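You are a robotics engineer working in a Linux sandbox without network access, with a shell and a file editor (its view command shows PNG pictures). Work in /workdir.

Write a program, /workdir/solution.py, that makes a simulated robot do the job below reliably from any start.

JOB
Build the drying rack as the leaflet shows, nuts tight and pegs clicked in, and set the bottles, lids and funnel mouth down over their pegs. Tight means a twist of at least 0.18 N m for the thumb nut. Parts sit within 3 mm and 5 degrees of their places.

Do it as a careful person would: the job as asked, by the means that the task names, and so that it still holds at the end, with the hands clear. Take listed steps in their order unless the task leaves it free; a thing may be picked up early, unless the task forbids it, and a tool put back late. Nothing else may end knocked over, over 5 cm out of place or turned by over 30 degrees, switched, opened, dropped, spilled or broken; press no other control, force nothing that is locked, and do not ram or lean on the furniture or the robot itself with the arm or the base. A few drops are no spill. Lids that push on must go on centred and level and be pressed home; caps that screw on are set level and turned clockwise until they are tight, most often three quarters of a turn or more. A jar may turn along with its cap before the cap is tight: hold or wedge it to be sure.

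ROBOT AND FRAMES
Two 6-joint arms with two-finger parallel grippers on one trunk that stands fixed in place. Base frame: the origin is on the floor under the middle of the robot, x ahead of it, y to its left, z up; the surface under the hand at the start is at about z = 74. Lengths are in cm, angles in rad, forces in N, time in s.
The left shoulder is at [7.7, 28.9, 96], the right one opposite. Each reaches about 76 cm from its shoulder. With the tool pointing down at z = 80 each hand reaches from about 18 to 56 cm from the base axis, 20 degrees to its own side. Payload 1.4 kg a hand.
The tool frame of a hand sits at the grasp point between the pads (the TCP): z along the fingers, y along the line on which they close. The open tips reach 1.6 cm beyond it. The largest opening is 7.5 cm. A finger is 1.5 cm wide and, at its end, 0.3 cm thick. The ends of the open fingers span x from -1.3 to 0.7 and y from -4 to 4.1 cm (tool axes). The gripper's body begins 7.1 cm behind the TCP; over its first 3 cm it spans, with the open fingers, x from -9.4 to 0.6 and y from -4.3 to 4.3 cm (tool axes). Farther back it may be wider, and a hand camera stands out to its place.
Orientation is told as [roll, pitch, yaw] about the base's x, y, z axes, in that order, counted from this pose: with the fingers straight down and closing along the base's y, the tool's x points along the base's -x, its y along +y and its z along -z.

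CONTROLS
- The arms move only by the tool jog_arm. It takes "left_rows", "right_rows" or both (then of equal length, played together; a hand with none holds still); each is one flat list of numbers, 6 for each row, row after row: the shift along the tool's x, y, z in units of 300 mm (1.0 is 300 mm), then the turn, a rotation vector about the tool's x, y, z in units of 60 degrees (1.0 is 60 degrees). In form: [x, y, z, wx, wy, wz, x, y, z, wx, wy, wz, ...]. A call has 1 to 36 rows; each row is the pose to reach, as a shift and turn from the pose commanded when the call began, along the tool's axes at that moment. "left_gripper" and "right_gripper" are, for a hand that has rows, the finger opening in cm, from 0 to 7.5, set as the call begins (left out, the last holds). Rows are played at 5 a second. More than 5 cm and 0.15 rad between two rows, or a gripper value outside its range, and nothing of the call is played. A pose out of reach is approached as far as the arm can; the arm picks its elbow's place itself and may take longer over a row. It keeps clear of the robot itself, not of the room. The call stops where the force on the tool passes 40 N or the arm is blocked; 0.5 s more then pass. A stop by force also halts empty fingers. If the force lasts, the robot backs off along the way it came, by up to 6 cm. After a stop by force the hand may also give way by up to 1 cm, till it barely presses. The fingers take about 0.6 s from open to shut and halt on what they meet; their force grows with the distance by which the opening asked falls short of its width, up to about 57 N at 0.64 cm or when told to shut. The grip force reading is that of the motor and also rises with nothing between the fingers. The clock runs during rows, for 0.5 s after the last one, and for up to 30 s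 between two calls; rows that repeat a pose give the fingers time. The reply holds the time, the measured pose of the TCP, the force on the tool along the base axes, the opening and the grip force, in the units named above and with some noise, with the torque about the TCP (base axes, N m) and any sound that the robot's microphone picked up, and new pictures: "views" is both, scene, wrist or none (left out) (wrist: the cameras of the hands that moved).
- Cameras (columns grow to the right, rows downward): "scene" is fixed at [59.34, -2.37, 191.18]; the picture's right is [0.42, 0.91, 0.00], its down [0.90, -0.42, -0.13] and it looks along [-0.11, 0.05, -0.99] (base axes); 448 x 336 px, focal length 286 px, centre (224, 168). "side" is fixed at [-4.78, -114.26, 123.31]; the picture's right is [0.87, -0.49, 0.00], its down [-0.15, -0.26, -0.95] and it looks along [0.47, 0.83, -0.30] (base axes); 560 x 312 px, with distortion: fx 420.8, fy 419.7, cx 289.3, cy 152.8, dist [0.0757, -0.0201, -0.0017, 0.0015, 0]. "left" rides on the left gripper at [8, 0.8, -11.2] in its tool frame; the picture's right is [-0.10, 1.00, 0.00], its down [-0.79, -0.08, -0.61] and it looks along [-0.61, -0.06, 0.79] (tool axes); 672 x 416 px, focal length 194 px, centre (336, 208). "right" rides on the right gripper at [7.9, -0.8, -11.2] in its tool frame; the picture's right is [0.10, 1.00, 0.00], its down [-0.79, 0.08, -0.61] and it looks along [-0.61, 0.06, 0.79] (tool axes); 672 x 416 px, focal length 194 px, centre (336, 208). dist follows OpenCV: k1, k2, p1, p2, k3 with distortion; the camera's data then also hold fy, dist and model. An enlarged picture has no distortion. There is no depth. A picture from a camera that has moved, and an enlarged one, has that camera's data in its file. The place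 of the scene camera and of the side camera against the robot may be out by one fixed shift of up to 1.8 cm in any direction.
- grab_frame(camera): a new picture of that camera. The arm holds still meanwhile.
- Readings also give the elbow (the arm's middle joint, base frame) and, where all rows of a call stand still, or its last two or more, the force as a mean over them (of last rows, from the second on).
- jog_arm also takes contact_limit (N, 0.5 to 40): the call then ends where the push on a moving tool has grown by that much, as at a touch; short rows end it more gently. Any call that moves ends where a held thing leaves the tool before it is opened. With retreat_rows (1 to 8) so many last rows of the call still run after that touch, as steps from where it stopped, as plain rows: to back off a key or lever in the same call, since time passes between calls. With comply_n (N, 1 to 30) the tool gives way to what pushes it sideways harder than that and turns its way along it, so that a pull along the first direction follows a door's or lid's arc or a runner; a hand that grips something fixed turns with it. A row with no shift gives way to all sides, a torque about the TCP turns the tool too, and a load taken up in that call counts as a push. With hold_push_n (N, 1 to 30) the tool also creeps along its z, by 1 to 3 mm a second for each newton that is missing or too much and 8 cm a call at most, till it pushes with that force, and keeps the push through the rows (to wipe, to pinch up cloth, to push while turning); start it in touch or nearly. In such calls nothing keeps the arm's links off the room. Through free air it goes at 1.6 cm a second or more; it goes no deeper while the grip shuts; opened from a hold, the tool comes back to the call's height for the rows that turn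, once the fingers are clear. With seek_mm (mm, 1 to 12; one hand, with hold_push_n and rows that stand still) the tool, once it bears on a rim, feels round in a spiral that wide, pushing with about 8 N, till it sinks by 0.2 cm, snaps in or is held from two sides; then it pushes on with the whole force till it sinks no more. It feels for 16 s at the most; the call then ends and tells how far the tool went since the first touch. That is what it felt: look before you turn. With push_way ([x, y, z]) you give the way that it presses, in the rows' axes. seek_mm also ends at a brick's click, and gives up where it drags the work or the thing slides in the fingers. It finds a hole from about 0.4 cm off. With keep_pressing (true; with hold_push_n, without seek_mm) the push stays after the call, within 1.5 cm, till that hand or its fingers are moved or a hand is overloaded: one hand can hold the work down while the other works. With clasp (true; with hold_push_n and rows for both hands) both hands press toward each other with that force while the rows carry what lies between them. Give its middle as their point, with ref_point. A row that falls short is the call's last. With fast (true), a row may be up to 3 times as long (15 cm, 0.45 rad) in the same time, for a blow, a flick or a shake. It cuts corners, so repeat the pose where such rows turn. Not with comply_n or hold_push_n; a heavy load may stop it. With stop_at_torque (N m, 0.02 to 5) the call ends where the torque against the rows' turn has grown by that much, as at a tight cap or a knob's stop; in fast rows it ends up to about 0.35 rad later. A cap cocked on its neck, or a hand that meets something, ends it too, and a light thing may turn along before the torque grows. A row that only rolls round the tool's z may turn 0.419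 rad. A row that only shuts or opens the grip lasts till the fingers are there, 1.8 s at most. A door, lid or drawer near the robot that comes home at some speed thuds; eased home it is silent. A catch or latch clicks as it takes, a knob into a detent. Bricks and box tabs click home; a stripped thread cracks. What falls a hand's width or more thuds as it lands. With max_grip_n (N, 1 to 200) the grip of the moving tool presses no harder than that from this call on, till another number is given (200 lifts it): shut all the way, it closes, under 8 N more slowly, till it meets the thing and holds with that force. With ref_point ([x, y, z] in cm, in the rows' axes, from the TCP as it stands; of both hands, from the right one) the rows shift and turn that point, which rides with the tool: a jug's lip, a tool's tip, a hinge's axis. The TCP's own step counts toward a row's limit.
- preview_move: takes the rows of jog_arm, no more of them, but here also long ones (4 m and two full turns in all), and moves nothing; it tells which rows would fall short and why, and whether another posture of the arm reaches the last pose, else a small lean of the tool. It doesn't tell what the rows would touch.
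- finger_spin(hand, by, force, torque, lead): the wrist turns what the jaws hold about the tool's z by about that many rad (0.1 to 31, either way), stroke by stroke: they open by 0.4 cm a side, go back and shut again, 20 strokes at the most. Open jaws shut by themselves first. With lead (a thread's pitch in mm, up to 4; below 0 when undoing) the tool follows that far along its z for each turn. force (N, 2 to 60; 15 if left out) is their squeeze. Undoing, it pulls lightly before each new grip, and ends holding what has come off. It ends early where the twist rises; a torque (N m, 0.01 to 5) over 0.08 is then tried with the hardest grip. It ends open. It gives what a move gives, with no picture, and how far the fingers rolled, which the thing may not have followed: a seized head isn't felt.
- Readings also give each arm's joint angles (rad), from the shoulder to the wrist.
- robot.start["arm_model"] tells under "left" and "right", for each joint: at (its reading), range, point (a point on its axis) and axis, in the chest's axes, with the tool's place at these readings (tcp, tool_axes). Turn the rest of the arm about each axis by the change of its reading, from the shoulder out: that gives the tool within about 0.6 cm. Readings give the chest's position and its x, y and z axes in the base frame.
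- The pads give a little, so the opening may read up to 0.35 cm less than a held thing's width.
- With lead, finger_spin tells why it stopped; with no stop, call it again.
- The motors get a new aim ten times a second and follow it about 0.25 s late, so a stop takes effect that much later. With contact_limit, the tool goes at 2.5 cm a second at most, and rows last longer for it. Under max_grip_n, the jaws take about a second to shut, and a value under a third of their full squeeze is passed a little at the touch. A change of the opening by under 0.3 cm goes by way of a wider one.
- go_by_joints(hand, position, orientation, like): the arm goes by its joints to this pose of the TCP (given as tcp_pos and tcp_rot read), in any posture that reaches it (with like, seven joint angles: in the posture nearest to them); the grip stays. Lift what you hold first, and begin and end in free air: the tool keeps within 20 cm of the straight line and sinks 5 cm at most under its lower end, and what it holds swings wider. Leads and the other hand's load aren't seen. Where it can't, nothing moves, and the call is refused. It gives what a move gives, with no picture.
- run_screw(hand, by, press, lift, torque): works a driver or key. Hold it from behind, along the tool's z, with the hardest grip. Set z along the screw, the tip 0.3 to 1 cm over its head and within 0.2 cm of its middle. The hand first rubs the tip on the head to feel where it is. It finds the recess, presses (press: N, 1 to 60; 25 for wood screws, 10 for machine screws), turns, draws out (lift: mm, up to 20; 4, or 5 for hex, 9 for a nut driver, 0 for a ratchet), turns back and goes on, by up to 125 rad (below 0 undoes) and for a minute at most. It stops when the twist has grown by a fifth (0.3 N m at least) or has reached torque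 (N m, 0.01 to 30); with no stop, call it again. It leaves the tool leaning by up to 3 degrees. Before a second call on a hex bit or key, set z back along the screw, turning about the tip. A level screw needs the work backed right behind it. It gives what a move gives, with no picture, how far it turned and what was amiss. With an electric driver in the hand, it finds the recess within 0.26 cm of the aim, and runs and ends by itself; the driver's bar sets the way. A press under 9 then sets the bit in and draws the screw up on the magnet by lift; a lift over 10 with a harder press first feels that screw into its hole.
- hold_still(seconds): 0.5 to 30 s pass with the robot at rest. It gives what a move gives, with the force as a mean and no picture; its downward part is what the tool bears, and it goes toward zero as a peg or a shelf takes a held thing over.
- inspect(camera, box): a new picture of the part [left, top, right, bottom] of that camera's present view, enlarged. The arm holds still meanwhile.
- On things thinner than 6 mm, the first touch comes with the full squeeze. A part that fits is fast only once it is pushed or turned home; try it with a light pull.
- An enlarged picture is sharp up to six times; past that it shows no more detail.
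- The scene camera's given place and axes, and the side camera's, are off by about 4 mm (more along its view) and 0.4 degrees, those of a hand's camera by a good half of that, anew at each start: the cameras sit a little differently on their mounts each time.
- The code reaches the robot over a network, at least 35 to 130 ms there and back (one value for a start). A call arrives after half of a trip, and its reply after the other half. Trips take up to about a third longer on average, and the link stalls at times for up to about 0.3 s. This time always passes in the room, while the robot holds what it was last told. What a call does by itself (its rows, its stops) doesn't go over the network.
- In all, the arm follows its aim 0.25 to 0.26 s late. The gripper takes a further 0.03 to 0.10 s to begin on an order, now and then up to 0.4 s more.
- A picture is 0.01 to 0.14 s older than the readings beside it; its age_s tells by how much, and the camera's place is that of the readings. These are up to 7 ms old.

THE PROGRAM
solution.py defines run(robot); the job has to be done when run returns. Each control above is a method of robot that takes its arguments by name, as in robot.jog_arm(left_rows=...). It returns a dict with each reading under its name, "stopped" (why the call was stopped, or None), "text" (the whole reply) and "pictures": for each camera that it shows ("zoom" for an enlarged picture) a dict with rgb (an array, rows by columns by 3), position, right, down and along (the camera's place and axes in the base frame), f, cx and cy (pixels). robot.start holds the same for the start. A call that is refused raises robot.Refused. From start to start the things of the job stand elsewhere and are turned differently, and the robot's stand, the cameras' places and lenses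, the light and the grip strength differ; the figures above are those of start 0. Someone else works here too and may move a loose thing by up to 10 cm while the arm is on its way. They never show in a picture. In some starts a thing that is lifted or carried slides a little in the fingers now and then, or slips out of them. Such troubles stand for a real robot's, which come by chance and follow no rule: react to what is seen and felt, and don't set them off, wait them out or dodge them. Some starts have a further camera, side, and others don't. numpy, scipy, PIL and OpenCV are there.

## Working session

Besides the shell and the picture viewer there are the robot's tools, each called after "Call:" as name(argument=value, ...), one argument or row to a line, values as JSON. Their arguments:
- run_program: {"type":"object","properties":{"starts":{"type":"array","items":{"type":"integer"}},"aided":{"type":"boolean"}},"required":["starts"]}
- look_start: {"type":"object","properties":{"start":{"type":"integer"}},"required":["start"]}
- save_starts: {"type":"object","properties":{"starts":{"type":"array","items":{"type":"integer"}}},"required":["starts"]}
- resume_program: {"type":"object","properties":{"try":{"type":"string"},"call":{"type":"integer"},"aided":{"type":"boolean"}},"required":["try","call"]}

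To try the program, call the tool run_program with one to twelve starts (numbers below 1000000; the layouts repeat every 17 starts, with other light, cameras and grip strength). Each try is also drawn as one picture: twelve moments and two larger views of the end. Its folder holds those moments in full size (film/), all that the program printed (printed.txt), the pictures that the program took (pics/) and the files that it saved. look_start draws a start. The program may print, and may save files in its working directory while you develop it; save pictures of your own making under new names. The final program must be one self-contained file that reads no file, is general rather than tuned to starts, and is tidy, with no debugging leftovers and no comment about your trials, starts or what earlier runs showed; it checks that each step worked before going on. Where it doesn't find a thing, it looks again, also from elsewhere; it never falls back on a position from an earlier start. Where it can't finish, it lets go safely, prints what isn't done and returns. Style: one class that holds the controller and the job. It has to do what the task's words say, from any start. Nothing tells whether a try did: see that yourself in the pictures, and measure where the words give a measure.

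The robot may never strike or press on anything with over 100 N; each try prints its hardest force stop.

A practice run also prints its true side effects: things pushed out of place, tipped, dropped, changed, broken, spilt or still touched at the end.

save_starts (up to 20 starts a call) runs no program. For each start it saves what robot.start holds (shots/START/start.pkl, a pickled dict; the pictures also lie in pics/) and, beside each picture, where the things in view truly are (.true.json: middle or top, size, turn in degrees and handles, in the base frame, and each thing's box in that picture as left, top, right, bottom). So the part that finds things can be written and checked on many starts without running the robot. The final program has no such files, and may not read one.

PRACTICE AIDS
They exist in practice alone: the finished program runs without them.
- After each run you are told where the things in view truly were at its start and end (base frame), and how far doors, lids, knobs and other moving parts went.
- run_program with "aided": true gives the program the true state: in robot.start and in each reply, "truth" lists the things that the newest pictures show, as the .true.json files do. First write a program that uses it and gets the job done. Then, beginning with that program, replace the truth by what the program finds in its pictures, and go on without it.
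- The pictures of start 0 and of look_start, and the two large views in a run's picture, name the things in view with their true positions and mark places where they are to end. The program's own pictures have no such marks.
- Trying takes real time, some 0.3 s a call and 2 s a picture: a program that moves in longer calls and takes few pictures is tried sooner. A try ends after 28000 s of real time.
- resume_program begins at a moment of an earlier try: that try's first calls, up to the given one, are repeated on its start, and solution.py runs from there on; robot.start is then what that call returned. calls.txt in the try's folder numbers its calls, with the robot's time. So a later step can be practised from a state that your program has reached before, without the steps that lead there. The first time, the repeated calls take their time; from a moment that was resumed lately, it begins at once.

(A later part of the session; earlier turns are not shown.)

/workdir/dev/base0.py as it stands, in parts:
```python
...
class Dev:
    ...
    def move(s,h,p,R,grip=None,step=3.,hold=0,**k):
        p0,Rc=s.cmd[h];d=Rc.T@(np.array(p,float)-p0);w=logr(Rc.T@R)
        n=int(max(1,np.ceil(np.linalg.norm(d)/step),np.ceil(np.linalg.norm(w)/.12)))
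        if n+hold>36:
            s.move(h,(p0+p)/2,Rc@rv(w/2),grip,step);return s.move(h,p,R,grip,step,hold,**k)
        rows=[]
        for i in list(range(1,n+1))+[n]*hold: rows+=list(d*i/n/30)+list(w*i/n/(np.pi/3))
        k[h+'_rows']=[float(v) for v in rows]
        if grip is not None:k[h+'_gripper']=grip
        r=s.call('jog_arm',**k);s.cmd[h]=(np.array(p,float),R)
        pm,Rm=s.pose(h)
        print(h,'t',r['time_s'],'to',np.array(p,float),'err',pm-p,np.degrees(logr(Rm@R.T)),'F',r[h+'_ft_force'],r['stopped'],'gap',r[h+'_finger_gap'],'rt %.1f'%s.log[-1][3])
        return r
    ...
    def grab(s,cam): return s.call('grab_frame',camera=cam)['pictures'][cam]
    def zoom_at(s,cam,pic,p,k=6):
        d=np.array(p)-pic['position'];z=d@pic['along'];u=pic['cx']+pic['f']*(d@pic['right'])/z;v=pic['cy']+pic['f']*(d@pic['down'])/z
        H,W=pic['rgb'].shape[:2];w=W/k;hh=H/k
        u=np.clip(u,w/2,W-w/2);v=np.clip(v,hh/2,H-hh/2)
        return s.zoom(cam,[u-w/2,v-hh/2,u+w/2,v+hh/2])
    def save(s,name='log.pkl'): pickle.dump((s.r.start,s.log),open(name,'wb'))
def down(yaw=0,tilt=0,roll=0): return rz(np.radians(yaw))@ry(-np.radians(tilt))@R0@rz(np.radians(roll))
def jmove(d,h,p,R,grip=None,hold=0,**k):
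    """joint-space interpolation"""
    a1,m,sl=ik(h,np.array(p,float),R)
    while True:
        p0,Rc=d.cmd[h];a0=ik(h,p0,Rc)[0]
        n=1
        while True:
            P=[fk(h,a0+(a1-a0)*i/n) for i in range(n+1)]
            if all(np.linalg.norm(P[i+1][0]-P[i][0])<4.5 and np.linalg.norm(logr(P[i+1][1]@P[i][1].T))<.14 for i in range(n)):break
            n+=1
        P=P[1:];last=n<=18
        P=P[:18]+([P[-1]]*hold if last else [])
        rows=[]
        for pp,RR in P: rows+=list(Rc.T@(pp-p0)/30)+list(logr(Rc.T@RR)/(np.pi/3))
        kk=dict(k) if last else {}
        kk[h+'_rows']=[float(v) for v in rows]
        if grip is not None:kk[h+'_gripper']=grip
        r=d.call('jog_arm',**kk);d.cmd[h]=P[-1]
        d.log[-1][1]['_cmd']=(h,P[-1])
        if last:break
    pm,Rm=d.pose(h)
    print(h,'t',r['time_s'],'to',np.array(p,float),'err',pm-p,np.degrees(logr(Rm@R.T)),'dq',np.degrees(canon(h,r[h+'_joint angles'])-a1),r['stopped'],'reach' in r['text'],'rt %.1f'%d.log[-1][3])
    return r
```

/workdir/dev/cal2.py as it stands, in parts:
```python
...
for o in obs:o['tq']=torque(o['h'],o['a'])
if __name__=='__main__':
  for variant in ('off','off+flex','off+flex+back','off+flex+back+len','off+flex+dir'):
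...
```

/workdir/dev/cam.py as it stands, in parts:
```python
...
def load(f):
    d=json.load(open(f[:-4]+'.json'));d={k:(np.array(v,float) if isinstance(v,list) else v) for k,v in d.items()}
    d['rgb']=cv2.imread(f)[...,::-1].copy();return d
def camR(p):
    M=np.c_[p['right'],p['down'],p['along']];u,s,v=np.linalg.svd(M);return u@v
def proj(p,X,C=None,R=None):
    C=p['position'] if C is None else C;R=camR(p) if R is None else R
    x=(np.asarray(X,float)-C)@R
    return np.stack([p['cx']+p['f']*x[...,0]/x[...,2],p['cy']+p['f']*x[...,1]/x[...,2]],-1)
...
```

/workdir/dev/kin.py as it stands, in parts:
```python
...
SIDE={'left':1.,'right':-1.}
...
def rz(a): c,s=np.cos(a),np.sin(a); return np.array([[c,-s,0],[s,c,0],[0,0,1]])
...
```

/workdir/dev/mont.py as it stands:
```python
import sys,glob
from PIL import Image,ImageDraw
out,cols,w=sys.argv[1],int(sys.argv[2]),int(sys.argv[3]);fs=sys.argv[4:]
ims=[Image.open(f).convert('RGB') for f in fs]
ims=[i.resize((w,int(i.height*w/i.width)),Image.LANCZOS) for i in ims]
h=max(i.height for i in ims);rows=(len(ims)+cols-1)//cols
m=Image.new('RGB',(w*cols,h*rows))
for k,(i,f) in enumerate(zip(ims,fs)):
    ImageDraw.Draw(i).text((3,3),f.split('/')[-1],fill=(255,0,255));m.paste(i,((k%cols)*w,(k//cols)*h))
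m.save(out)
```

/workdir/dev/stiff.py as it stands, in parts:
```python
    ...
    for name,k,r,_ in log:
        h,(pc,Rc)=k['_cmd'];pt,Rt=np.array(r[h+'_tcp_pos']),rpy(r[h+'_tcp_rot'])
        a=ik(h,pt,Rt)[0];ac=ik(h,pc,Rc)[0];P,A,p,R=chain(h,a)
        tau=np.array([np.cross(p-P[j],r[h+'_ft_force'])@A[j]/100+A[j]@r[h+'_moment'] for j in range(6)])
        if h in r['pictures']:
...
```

```bash
cd /workdir; cat > solution.py <<'EOF'
import sys; sys.path.insert(0,'/workdir/dev')
from base0 import *
def run(robot):
    sys.stdout=open('out.txt','w')
    d=Dev(robot);P=robot.start['pictures'];T=robot.start['truth']
    def look(h,c,dist,z,tilt,k,az=None):
        c=np.array(c,float);rad=np.degrees(np.arctan2(c[1]-30*SIDE[h],c[0]-6)) if az is None else az
        R=down(rad,tilt);u=rz(np.radians(rad))[:,0]
        cam=c-u*dist;cam[2]=z;p=cam-R@[8,0,-11.2]
        jmove(d,h,p+[0,0,6],R);jmove(d,h,p,R,hold=2)
        w=d.grab(h);d.zoom_at(h,w,c,k);jmove(d,h,p+[0,0,6],R)
    # start 13
    look('left',[55.1,36.2,77.9],17,84,45,2.8)
    look('left',[61.4,49,75.3],16,82,50,4)
    look('right',[56.6,-17,74.8],15,80,52,4,az=20)
    look('right',[57.6,-33.4,78],15,84.5,47,3)
    look('right',[51,-35,76.2],14,84.5,45,4)
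    look('left',[43.6,11.3,77],14,82,45,4,az=-30)
    look('left',[41.2,24.7,77],14,82,45,3,az=-60)
    jmove(d,'left',[22,42,97],down(30))
    s=P['side']['position'];p=np.array([33,-30,97.]);az=np.degrees(np.arctan2(*(p-s)[1::-1]))
    for g in (7.5,1):
      for y in (az-90,az):
        jmove(d,'right',p,down(y),grip=g,hold=2);d.zoom_at('side',P['side'],p+[0,0,9],2.3);d.zoom_at('side',P['side'],p+[0,0,2.5],6)
    print(az,s)
    d.save()
EOF
```

```text
(no output)
```

Call:
run_program(
  starts=[13],
  aided=true,
)

```text
start 13: the program ran to its end; ended at 47 s after 48 calls; force stops 0; side effects: none; picture: runs/007_start13/film.png
truly, at the start (base frame, cm): drip pan middle [43.6, -3.0, 76.0], turned -90.0 degrees; peg deck middle [41.2, 24.7, 76.2], turned -2.0 degrees; wide-mouth bottle middle [30.3, -28.1, 76.7], turned 90.0 degrees; deep lid middle [43.0, 35.7, 75.9], turned -16.0 degrees; wide-mouth bottle middle [30.3, -35.7, 76.7], turned 90.0 degrees; deep lid middle [61.4, 49.0, 75.3], turned -71.0 degrees; wide-mouth bottle middle [30.3, -43.3, 76.7], turned 90.0 degrees; deep lid middle [29.5, 6.0, 75.3], turned 129.0 degrees; small funnel middle [55.1, 36.2, 77.9], turned -95.0 degrees; thumb nut middle [51.6, -45.8, 75.4], turned 138.0 degrees; thumb nut middle [56.6, -17.0, 74.8], turned -91.0 degrees; long peg middle [57.6, -33.4, 78.0], turned 42.0 degrees; long peg middle [22.1, -12.4, 77.4], turned -97.0 degrees; long peg middle [20.3, -38.3, 77.4], turned 174.0 degrees; long peg middle [40.2, -52.8, 77.4], turned -103.0 degrees; short peg middle [51.0, -35.0, 76.2], turned -97.0 degrees
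truly, at the end (base frame, cm): drip pan middle [43.6, -3.0, 76.0], turned -90.0 degrees; peg deck middle [41.2, 24.7, 76.2], turned -2.0 degrees; wide-mouth bottle middle [30.3, -28.1, 76.7], turned 90.0 degrees; deep lid middle [43.0, 35.7, 75.9], turned -16.0 degrees; wide-mouth bottle middle [30.3, -35.7, 76.7], turned 90.0 degrees; deep lid middle [61.4, 49.0, 75.3], turned -71.0 degrees; wide-mouth bottle middle [30.3, -43.3, 76.7], turned 90.0 degrees; deep lid middle [29.5, 6.0, 75.3], turned 129.0 degrees; small funnel middle [55.1, 36.2, 77.9], turned -95.0 degrees; thumb nut middle [51.6, -45.8, 75.4], turned 138.0 degrees; thumb nut middle [56.6, -17.0, 74.8], turned -91.0 degrees; long peg middle [57.6, -33.4, 78.0], turned 42.0 degrees; long peg middle [22.1, -12.4, 77.4], turned -97.0 degrees; long peg middle [20.3, -38.3, 77.4], turned 174.0 degrees; long peg middle [40.2, -52.8, 77.4], turned -103.0 degrees; short peg middle [51.0, -35.0, 76.2], turned -97.0 degrees
```

```bash
cd /workdir/runs/007*/pics; tail -1 ../out.txt; python3 /workdir/dev/mont.py /tmp/a.png 2 672 $(ls *zoom.png | head -7);python3 /workdir/dev/mont.py /tmp/b.png 2 700 $(ls *zoom.png | tail -8); ls *zoom.png
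```

```text
70.73410563837211 [   8.25 -100.81  116.48]
004_zoom.png
010_zoom.png
016_zoom.png
022_zoom.png
027_zoom.png
033_zoom.png
039_zoom.png
044_zoom.png
045_zoom.png
047_zoom.png
048_zoom.png
051_zoom.png
052_zoom.png
054_zoom.png
055_zoom.png
```

View /tmp/a.png

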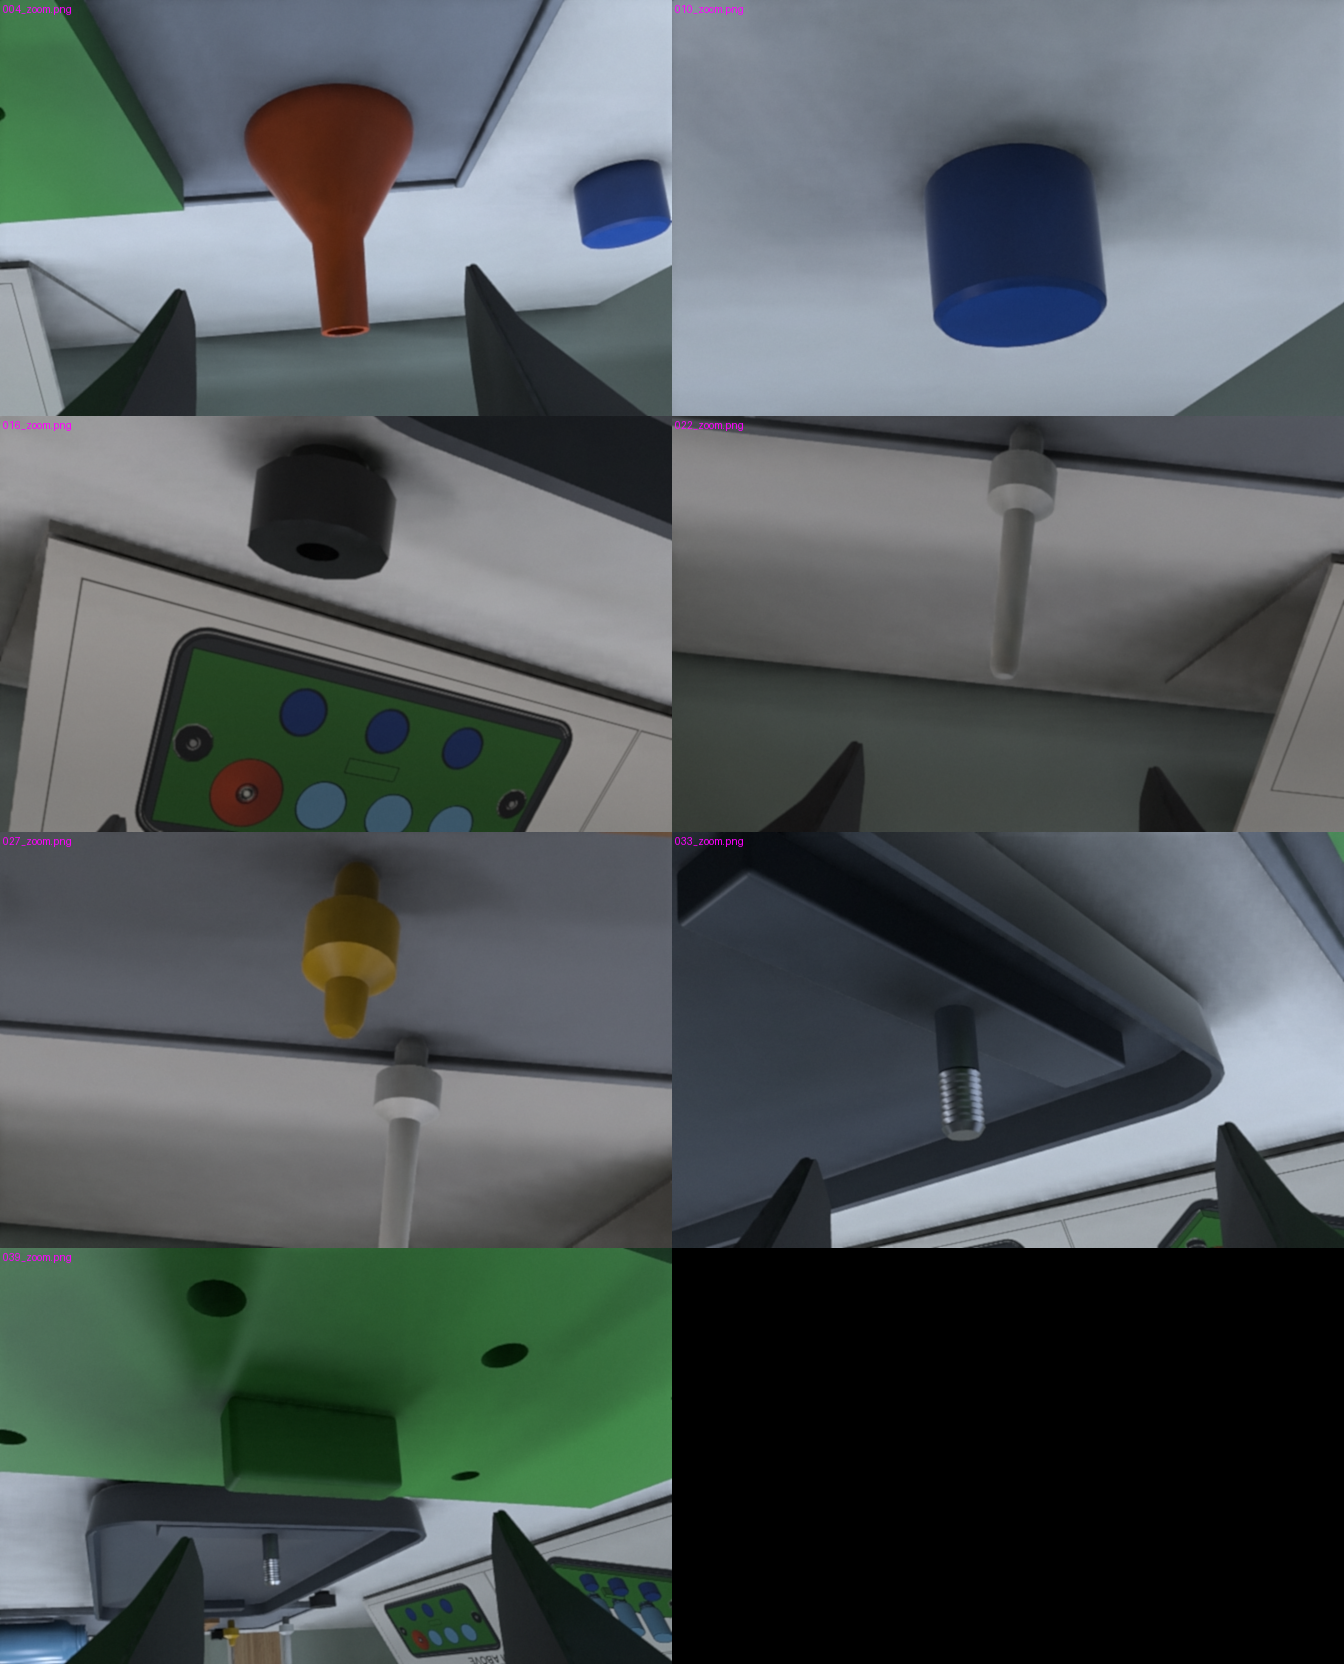

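View /tmp/b.png

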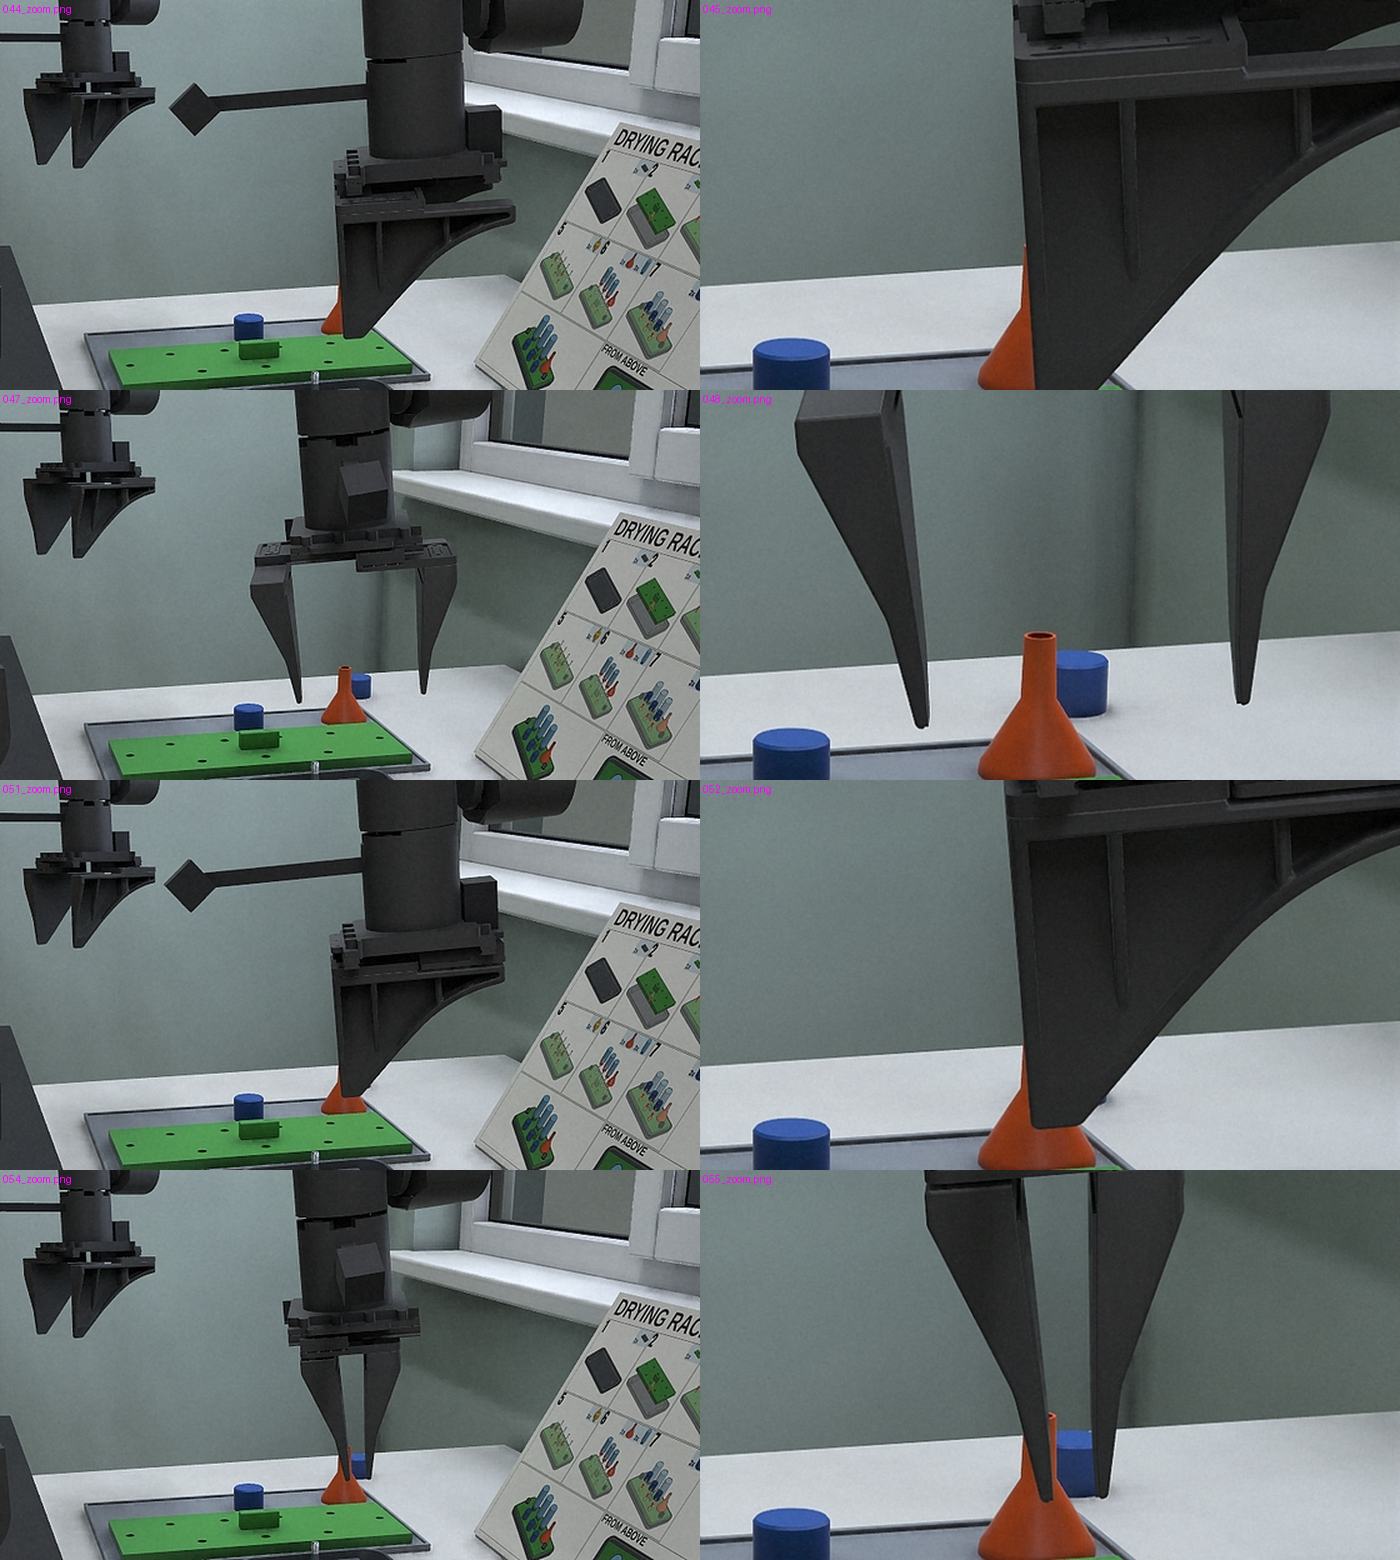

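```bash
cd /workdir/dev; cat > grid.py <<'EOF'
from cam import *
def rect(p,o,ex,ez,xr,zr,res):
    X,Z=np.meshgrid(np.arange(*xr,res),np.arange(*zr,res))
    uv=proj(p,o+X[...,None]*ex+Z[...,None]*ez).astype(np.float32)-.5
    im=cv2.remap(p['rgb'],uv[...,0],uv[...,1],cv2.INTER_CUBIC);im=(255*(im/255.)**.6).astype(np.uint8)
    for x in range(int(np.ceil(xr[0])),int(xr[1])+1):
        u=int((x-xr[0])/res);im[::3,min(u,im.shape[1]-1)]=(255,255,0) if x else (255,0,0);cv2.putText(im,str(x),(u+1,10),0,.35,(255,0,255))
    for z in range(int(np.ceil(zr[0])),int(zr[1])+1):
        v=int((z-zr[0])/res);im[min(v,im.shape[0]-1),::3]=(255,255,0) if z else (255,0,0);cv2.putText(im,str(z),(1,v-1),0,.35,(255,0,255))
    return im
if __name__=='__main__':
    d='../runs/007_start13/pics/'
    out=[]
    for f,tip,top,xr in (('051',(342/1.25,(1097-780)/1.25),(332/1.25,(975-780)/1.25),(-11,12)),('054',(358/1.25,(1481-1170)/1.25),(349/1.25,(1355-1170)/1.25),(-7,7))):
        p=load(d+f+'_zoom.png');c=np.array([33,-30,97.]);n=c-p['position'];n[2]=0;n/=np.linalg.norm(n)
        def bp(uv):
            r=camR(p)@[(uv[0]-p['cx'])/p['f'],(uv[1]-p['cy'])/p['f'],1];return p['position']+r*((c-p['position'])@n-(.6 if f=='051' else 0))/(r@n)
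        a,b=bp(tip),bp(top);ez=(a-b)/np.linalg.norm(a-b);ex=np.cross(n,ez)
        o=a-1.6*ez-(.6*ex if f=='051' else 0)
        out.append(rect(p,o,ex,ez,xr,(-19,3),.03))
    cv2.imwrite('/tmp/a.png',np.hstack(out)[...,::-1])
EOF
python3 grid.py
```

```text
(no output)
```

View /tmp/a.png

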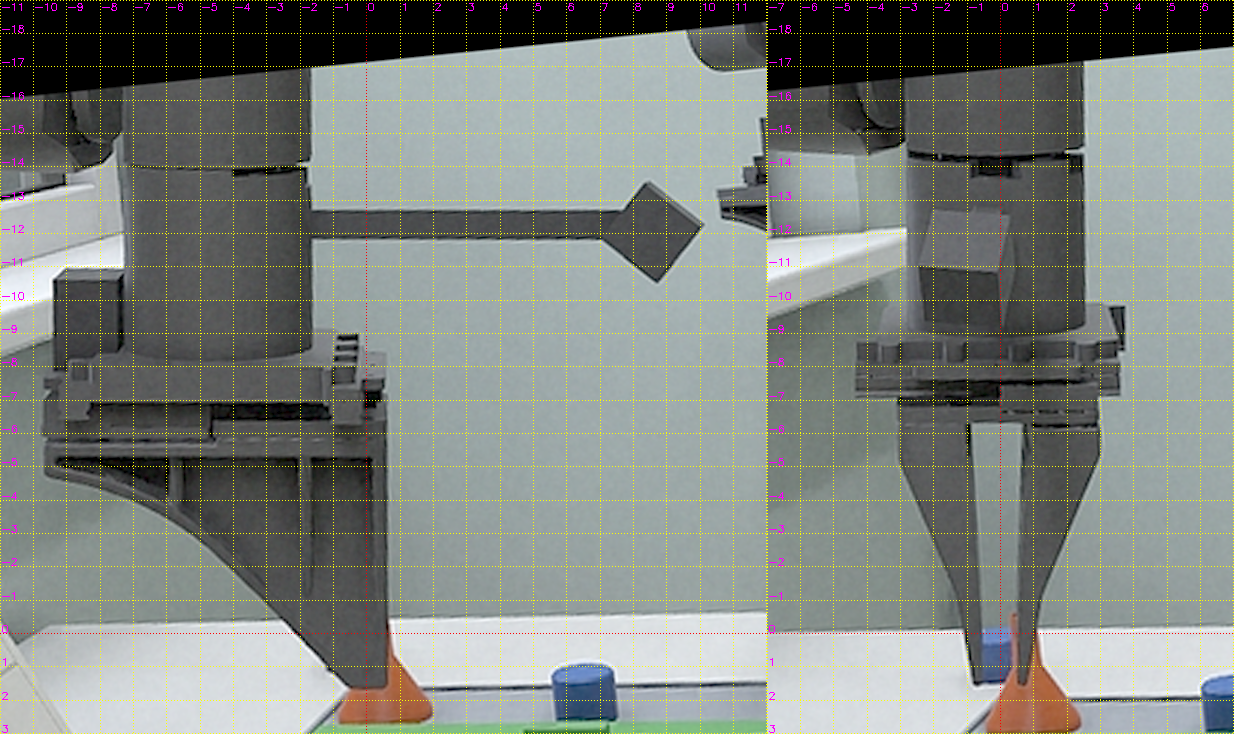

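```bash
mkdir -p /workdir/src; cd /workdir/src; cat > 10_head.py <<'EOF'
"""Builds the drying rack with two soft arms and puts the bottles, funnel and lids on it.

Lengths are in cm and angles in rad. Poses are 4 x 4 matrices in the base frame. A round part's
frame has its origin in the end that is to point down, and its z along the part.
"""
import itertools
from types import SimpleNamespace as Record

import cv2
import numpy as np
from scipy.spatial.transform import Rotation

DEG = np.pi / 180
UP = np.array([0.0, 0.0, 1.0])
TABLE = 74.0

# The arms. Joints are counted alike on both: yaw, shoulder, elbow, wrist pitch, wrist yaw, roll.
SIDE = {"left": 1.0, "right": -1.0}
LINKS = np.array([[0, 0, 0], [2, 0, 0], [0, 0, 26.4], [24.5, 0, 6], [7.4, 0, 0], [0, 0, 0]], float)
JOINT_AXES = (2, 1, 1, 1, 2, 0)
JOINT_LOW = np.array([-1.9, -1.53, -1.06, -1.535, -1.535, -2.055])
JOINT_HIGH = np.array([1.9, 2.05, 1.48, 1.535, 1.535, 2.055])
FLANGE = np.array([[0, 0, 1, 16.63], [0, 1, 0, 0], [-1, 0, 0, -4.4], [0, 0, 0, 1]], float)
FINGERS_DOWN = np.diag([-1.0, 1.0, -1.0])
LINK_MASSES = (0.0, 1.24, 0.85, 0.46, 0.35, 0.65)  # kg
STIFFNESS = np.array([80.0, 80.0, 80.0, 20.0, 20.0, 20.0])  # N m / rad
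DEAD_BAND = np.array([0.2, 0.62, 0.38, 0.36, 0.38, 0.26]) * DEG  # a little under the true friction
FLEX = np.array([0.0, 0.05, 0.1, 0.6, 0.6, 0.0]) * DEG  # unread bending per N m
YAW_PLAY = 0.16 * DEG  # unread backlash of the first joint, to either side
PARKED = np.array([0.35, -0.25, 0.35, 1.25, 0.0, 0.0])

EOF
cat > 15_helpers.py <<'EOF'

def unit(v):
    return v / np.maximum(np.linalg.norm(v, axis=-1, keepdims=True), 1e-12)


def turn(vector):
    """The rotation matrices of rotation vectors."""
    return Rotation.from_rotvec(vector).as_matrix()


def frame(position=(0, 0, 0), rotation=np.eye(3)):
    """Poses from positions and rotation matrices."""
    position, rotation = np.asarray(position, float), np.asarray(rotation, float)
    pose = np.zeros(np.broadcast_shapes(position.shape[:-1], rotation.shape[:-2]) + (4, 4))
    pose[..., :3, :3], pose[..., :3, 3], pose[..., 3, 3] = rotation, position, 1
    return pose


def invert(pose):
    back = np.swapaxes(pose[..., :3, :3], -1, -2)
    return frame(-(back @ pose[..., :3, 3:])[..., 0], back)


def carry(pose, points):
    """Points given in a pose's frame, in the frame that the pose is given in."""
    points = np.asarray(points, float)
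    moved = np.atleast_2d(points) @ np.swapaxes(pose[..., :3, :3], -1, -2) + pose[..., None, :3, 3]
    return moved[..., 0, :] if points.ndim == 1 else moved


def raised(pose, height):
    return frame(height * UP) @ pose


def nudged(pose, step):
    """A pose shifted by step[:3] and turned about its own origin by step[3:], in base axes."""
    step = np.asarray(step, float)
    return frame(pose[..., :3, 3] + step[..., :3], turn(step[..., 3:]) @ pose[..., :3, :3])


def difference(goal, pose):
    """The step that nudges pose into goal."""
    spin = Rotation.from_matrix(goal[..., :3, :3] @ np.swapaxes(pose[..., :3, :3], -1, -2))
    return np.concatenate([goal[..., :3, 3] - pose[..., :3, 3], spin.as_rotvec()], -1)


def along(position, axis):
    """A pose whose z is the given axis."""
    axis = unit(np.asarray(axis, float))
    side = unit(np.cross([0, 1, 0] if abs(axis[2]) > 0.9 else UP, axis))
    return frame(position, np.stack([side, np.cross(axis, side), axis], 1))


def level(x, y, z, yaw=0.0):
    return frame([x, y, z], turn(yaw * UP))


def yaw_of(pose):
    return np.arctan2(pose[1, 0], pose[0, 0])


EOF
cat > 30_arm.py <<'EOF'
    # ------------------------------------------------------------------ kinematics

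    @staticmethod
    def joint_frames(hand, joints):
        """The frames of the six joints and, last, of the tool. Works on stacks of postures."""
        joints = np.asarray(joints, float)
        pose, frames = frame([6, 30 * SIDE[hand], 96]), []
        for index, axis in enumerate(JOINT_AXES):
            link = frame(np.broadcast_to(LINKS[index], joints.shape[:-1] + (3,)))
            a, b = (axis + 1) % 3, (axis + 2) % 3
            link[..., a, a] = link[..., b, b] = np.cos(joints[..., index])
            link[..., b, a] = np.sin(joints[..., index])
            link[..., a, b] = -link[..., b, a]
            pose = pose @ link
            frames.append(pose)
        return frames + [pose @ FLANGE]

    def forward(self, hand, joints):
        return self.joint_frames(hand, joints)[-1]

    @staticmethod
    def inverse(hand, tool):
        """The joint angles that give tool poses, and how far these keep from the joints' ends."""
        wrist = (tool @ invert(FLANGE))[..., :3, 3] - [6, 30 * SIDE[hand], 96]
        yaw = np.arctan2(wrist[..., 1], wrist[..., 0])
        cos, sin = np.cos(yaw), np.sin(yaw)
        x, y, z = (tool[..., :3, index] for index in range(3))
        swing = np.arcsin(np.clip(cos * z[..., 1] - sin * z[..., 0], -1, 1))
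        pitch = np.arctan2(-z[..., 2], cos * z[..., 0] + sin * z[..., 1])
        normal = np.stack([np.sin(pitch) * cos, np.sin(pitch) * sin, np.cos(pitch)], -1)
        roll = np.arctan2((y * normal).sum(-1), -(x * normal).sum(-1))
        out = np.hypot(wrist[..., 0], wrist[..., 1]) - LINKS[1, 0] - LINKS[4, 0] * np.cos(pitch)
        high = wrist[..., 2] + LINKS[4, 0] * np.sin(pitch)
        upper, lower = np.linalg.norm(LINKS[2:4], axis=1)
        bend = np.arccos(np.clip((out ** 2 + high ** 2 - upper ** 2 - lower ** 2) / (2 * upper * lower), -1, 1))
        shoulder = np.arctan2(out, high) - np.arctan2(lower * np.sin(bend), upper + lower * np.cos(bend))
        elbow = bend - np.arctan2(LINKS[3, 0], LINKS[3, 2])
        joints = np.stack([yaw, shoulder, elbow, pitch - shoulder - elbow, swing, roll], -1)
        return joints, np.minimum(joints - JOINT_LOW, JOINT_HIGH - joints).min(-1)

    def jacobian(self, hand, joints, point):
        """Shift (cm) of a point on the tool, and the tool's turn, per rad of each joint."""
        frames = self.joint_frames(hand, joints)
        axes = np.array([frames[index][:3, axis] for index, axis in enumerate(JOINT_AXES)])
        levers = point - np.array([pose[:3, 3] for pose in frames[:6]])
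        return np.hstack([np.cross(axes, levers), axes]).T

    def bending(self, hand, joints):
        """How far the arm's own weight bends each joint beyond its reading."""
        frames = self.joint_frames(hand, joints)
        origins = [pose[..., :3, 3] for pose in frames]
        middles = [(origins[index] + origins[index + 1]) / 2 for index in range(5)]
        middles.append(carry(frames[5], [7, 0, 0]))
        torques = []
        for index, axis in enumerate(JOINT_AXES):
            moment = sum(LINK_MASSES[k] * (middles[k] - origins[index]) for k in range(index, 6))
            torques.append((np.cross(moment, -0.0981 * UP) * frames[index][..., :3, axis]).sum(-1))
        return FLEX * np.stack(torques, -1)

    def true_joints(self, arm, joints):
        return joints + arm.offsets + self.bending(arm.name, joints) + np.eye(6)[0] * arm.play

    def tool(self, arm):
        """Where the tool truly is."""
        return self.forward(arm.name, self.true_joints(arm, arm.joints))

    def joints_for(self, arm, tool):
        """The joint readings at which the tool truly has these poses, and their room to the ends."""
        joints, room = self.inverse(arm.name, tool)
        joints = joints - arm.offsets - self.bending(arm.name, joints)
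        return joints, np.minimum(room + 0.05, np.minimum(joints - JOINT_LOW, JOINT_HIGH - joints).min(-1))

    # ------------------------------------------------------------------ motion

    def note_joints(self, arm, joints):
        arm.play = np.clip(arm.play - (joints[0] - arm.joints[0]), -YAW_PLAY, YAW_PLAY)
        arm.joints = joints

    def read(self, reply):
        """Takes in the readings of a reply."""
        self.reply = reply
        for name, arm in self.arms.items():
            if name + "_tcp_pos" in reply:
                rotation = Rotation.from_euler("xyz", reply[name + "_tcp_rot"]).as_matrix() @ FINGERS_DOWN
                self.note_joints(arm, self.inverse(name, frame(reply[name + "_tcp_pos"], rotation))[0])
                arm.gap = reply[name + "_finger_gap"]
                arm.force = np.array(reply[name + "_ft_force"])
                arm.moment = np.array(reply[name + "_moment"])
        return reply

    def play(self, arm, commands, grip=None, **options):
        """Sends joint commands, one a row, as rows of jog_arm. Tells whether all of them ran."""
        commands = np.clip(np.atleast_2d(commands), JOINT_LOW, JOINT_HIGH)
        poses = self.forward(arm.name, np.vstack([arm.command, commands]))
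        steps = difference(poses[1:], poses[:-1])
        pieces = np.ceil(np.maximum(np.linalg.norm(steps[:, :3], axis=1) / 4.8,
                                    np.linalg.norm(steps[:, 3:], axis=1) / 0.144) + 1e-6).astype(int)
        commands = np.vstack([np.linspace(a, b, count + 1)[1:] for a, b, count
                              in zip(np.vstack([arm.command, commands]), commands, pieces)])
        if grip is not None:
            options[arm.name + "_gripper"] = float(np.clip(grip, 0, 7.5))
        self.heard = ""
        while len(commands):
            poses = invert(self.forward(arm.name, arm.command)) @ self.forward(arm.name, commands[:36])
            rows = difference(poses, np.eye(4))
            far = np.flatnonzero(np.linalg.norm(rows[:, 3:], axis=1) > 2.7)
            rows = rows[:far[0]] if len(far) else rows
            options[arm.name + "_rows"] = (rows / np.repeat([30, 60 * DEG], 3)).ravel().tolist()
            reply = self.read(self.robot.jog_arm(**options))
            self.heard += reply["text"].lower()
            arm.command, commands = commands[len(rows) - 1], commands[len(rows):]
            if reply["stopped"] or "out of reach" in reply["text"]:
                arm.command, arm.bias, arm.lean = arm.joints.copy(), np.zeros(6), np.zeros(6)
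                return False
        return True

    def follow(self, arm, path, speed=20.0, grip=None, rest=0, learn=True):
        """Moves through postures, easing in and out, with the command led ahead of the friction."""
        path = np.vstack([arm.joints, path])
        dense = np.vstack([path[:1]] + [np.linspace(a, b, 7)[1:] for a, b in zip(path, path[1:])])
        poses = self.forward(arm.name, dense)
        steps = difference(poses[1:], poses[:-1])
        clock = np.r_[0, np.cumsum(1e-6 + np.maximum(np.linalg.norm(steps[:, :3], axis=1) / speed,
                                                     np.linalg.norm(steps[:, 3:], axis=1) / 0.68))]
        ramp = min(0.5, clock[-1])
        times = np.linspace(0, clock[-1] + ramp, int(np.ceil((clock[-1] + ramp) * 5)) + 1)[1:]
        done = (times ** 2 - np.maximum(times - ramp, 0) ** 2 - np.maximum(times - clock[-1], 0) ** 2) / (2 * ramp)
        wanted = np.stack([np.interp(done, clock, dense[:, index]) for index in range(6)], 1)
        commands, turning_point, lean = [], arm.joints.copy(), arm.lean.copy()
        for joints in wanted:
            moved = np.abs(joints - turning_point) > 0.035 * DEG
            lean = np.where(moved, np.sign(joints - turning_point), lean)
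            turning_point = np.where(moved, joints, turning_point)
            commands.append(joints + arm.bias + lean * DEAD_BAND)
        if not self.play(arm, commands + commands[-1:] * rest, grip):
            return False
        arm.lean = lean
        if learn:
            arm.bias = np.clip(arm.command - arm.joints - lean * DEAD_BAND, -2.5 * DEG, 2.5 * DEG)
        return True

    def line(self, arm, goal, start=None):
        """The postures on a straight way of the tool."""
        start = self.tool(arm) if start is None else start
        step = difference(goal, start)
        count = 1 + int(np.linalg.norm(step[:3]) / 1.5 + np.linalg.norm(step[3:]) / 0.15)
        path = self.joints_for(arm, nudged(start, np.arange(1, count + 1)[:, None] / count * step))[0]
        shift = path[-1, 0] - arm.joints[0] - arm.play
        path[:, 0] -= -np.sign(shift) * YAW_PLAY if abs(shift) > 0.035 * DEG else arm.play
        return path

    def slide(self, arm, goal, speed=8.0, **options):
        return self.follow(arm, self.line(arm, goal), speed, **options)

    def settle(self, arm, goal, within=0.08, tries=4):
        """Corrects the tool's place in free air till it is this near to the goal."""
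        for _ in range(tries):
            miss = difference(goal, self.tool(arm))
            if np.linalg.norm(miss[:3]) + 3 * np.linalg.norm(miss[3:]) < within:
                return True
            self.slide(arm, goal)
        return np.linalg.norm(difference(goal, self.tool(arm))[:3]) < 2 * within

    def fingers(self, arm, gap, **options):
        self.play(arm, [arm.command] * 2, gap, **options)

    def anchor(self, arm):
        """Makes the pose that the robot holds as commanded known again. Only in free air."""
        tool = self.forward(arm.name, arm.joints)
        angles = Rotation.from_matrix(tool[:3, :3] @ FINGERS_DOWN).as_euler("xyz")
        command = arm.joints.copy()
        try:
            self.read(self.robot.go_by_joints(hand=arm.name, position=tool[:3, 3].tolist(), orientation=angles.tolist(),
                                              like=self.reply[arm.name + "_joint angles"]))
        except self.robot.Refused:
            return
        arm.command, arm.bias, arm.lean = command, np.zeros(6), np.zeros(6)

EOF
cat > 20_init.py <<'EOF'
class DryingRack:
    """The controller and the job."""

    def __init__(self, robot):
        self.robot = robot
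        self.arms = {name: Record(name=name, joints=np.zeros(6), offsets=np.zeros(6), mount=np.zeros(6), play=0.0,
                                  bias=np.zeros(6), lean=np.zeros(6), held=None) for name in SIDE}
        self.heard = ""
        self.read(robot.start)
        for name, arm in self.arms.items():
            arm.command, arm.play = arm.joints.copy(), 0.0

EOF
cat > ../dev/build.sh <<'EOF'
#!/bin/bash
# usage: build.sh [tail.py]  -> /workdir/solution.py ; always writes dev/sol.py (no tail)
cd /workdir; cat src/[0-9]*.py > dev/sol.py
if [ -n "$1" ]; then if [ "$1" = final ]; then cp dev/sol.py solution.py; else cat dev/sol.py "$@" > solution.py; fi; fi
python3 -m py_compile dev/sol.py
EOF
chmod +x ../dev/build.sh
cat > ../dev/t_data.py <<'EOF'

import sys,pickle,time
def run(robot):
    sys.stdout=open('out.txt','w');np.set_printoptions(precision=2,suppress=True,linewidth=200)
    s=DryingRack(robot);T={t['name']:t for t in robot.start['truth']};pan=np.array(T['drip pan']['centre']);data=[]
    def keep(tag,h,r):
        p=list(r['pictures'].values())[0];p=dict(p);p['rgb']=cv2.imencode('.png',p['rgb'])[1]
        a=s.arms.get(h);data.append((tag,h,p,None if a is None else (a.joints.copy(),a.play,a.gap)))
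    for h,a in s.arms.items():
        j=a.joints.copy();t=time.time();s.anchor(a);print('anchor',np.degrees(a.joints-j),s.reply['time_s'],time.time()-t)
        s.follow(a,[PARKED*[SIDE[h],1,1,1,1,1]],grip=0.3);print(s.tool(a)[:3,3],np.degrees(a.bias))
    r=robot.grab_frame(camera='scene');keep('wide','scene',r);P=r['pictures']['scene']
    for dx,dy in itertools.product((-12,14),(-38,-13,13,38)):
        d=pan+[dx,dy,0]-P['position'];z=d@P['along'];u=P['cx']+P['f']*(d@P['right'])/z;v=P['cy']+P['f']*(d@P['down'])/z
        hh=P['f']*19/z;w=hh*4/3;u=np.clip(u,w,448-w);v=np.clip(v,hh,336-hh)
        keep('tile','scene',robot.inspect(camera='scene',box=[int(u-w),int(v-hh),int(u+w),int(v+hh)]))
    for h,a in s.arms.items():
        k=SIDE[h]
        for x,y,z,yaw,tilt in ((-14,36,96,15,0),(-3,36,95,0,25),(-6,26,95,-70,15),(-3,14,95,-10,28),(-14,14,96,-30,0),(-10,20,94,50,15)):
            p=np.array([max(pan[0]+x,24),pan[1]+k*y,z]);
            for t in range(tilt,60,5):
                g=frame(p,turn(k*yaw*DEG*UP)@turn([0,-t*DEG,0])@FINGERS_DOWN);j,room=s.inverse(h,g)
                if room>.06:break
            else: print('skip',h,p);continue
            s.follow(a,[j]);print(h,t,difference(s.tool(a),s.forward(h,s.true_joints(a,j)))[:3],np.degrees(a.bias),s.reply['time_s'])
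            keep('wide',h,robot.grab_frame(camera=h))
            for b in ([20,0,356,208],[316,0,652,208]): keep('tile',h,robot.inspect(camera=h,box=b))
        s.follow(a,[PARKED*[k,1,1,1,1,1]])
    pickle.dump((robot.start['truth'],data),open('data.pkl','wb'))
EOF
../dev/build.sh dev/t_data.py
```

```text
(no output)
```

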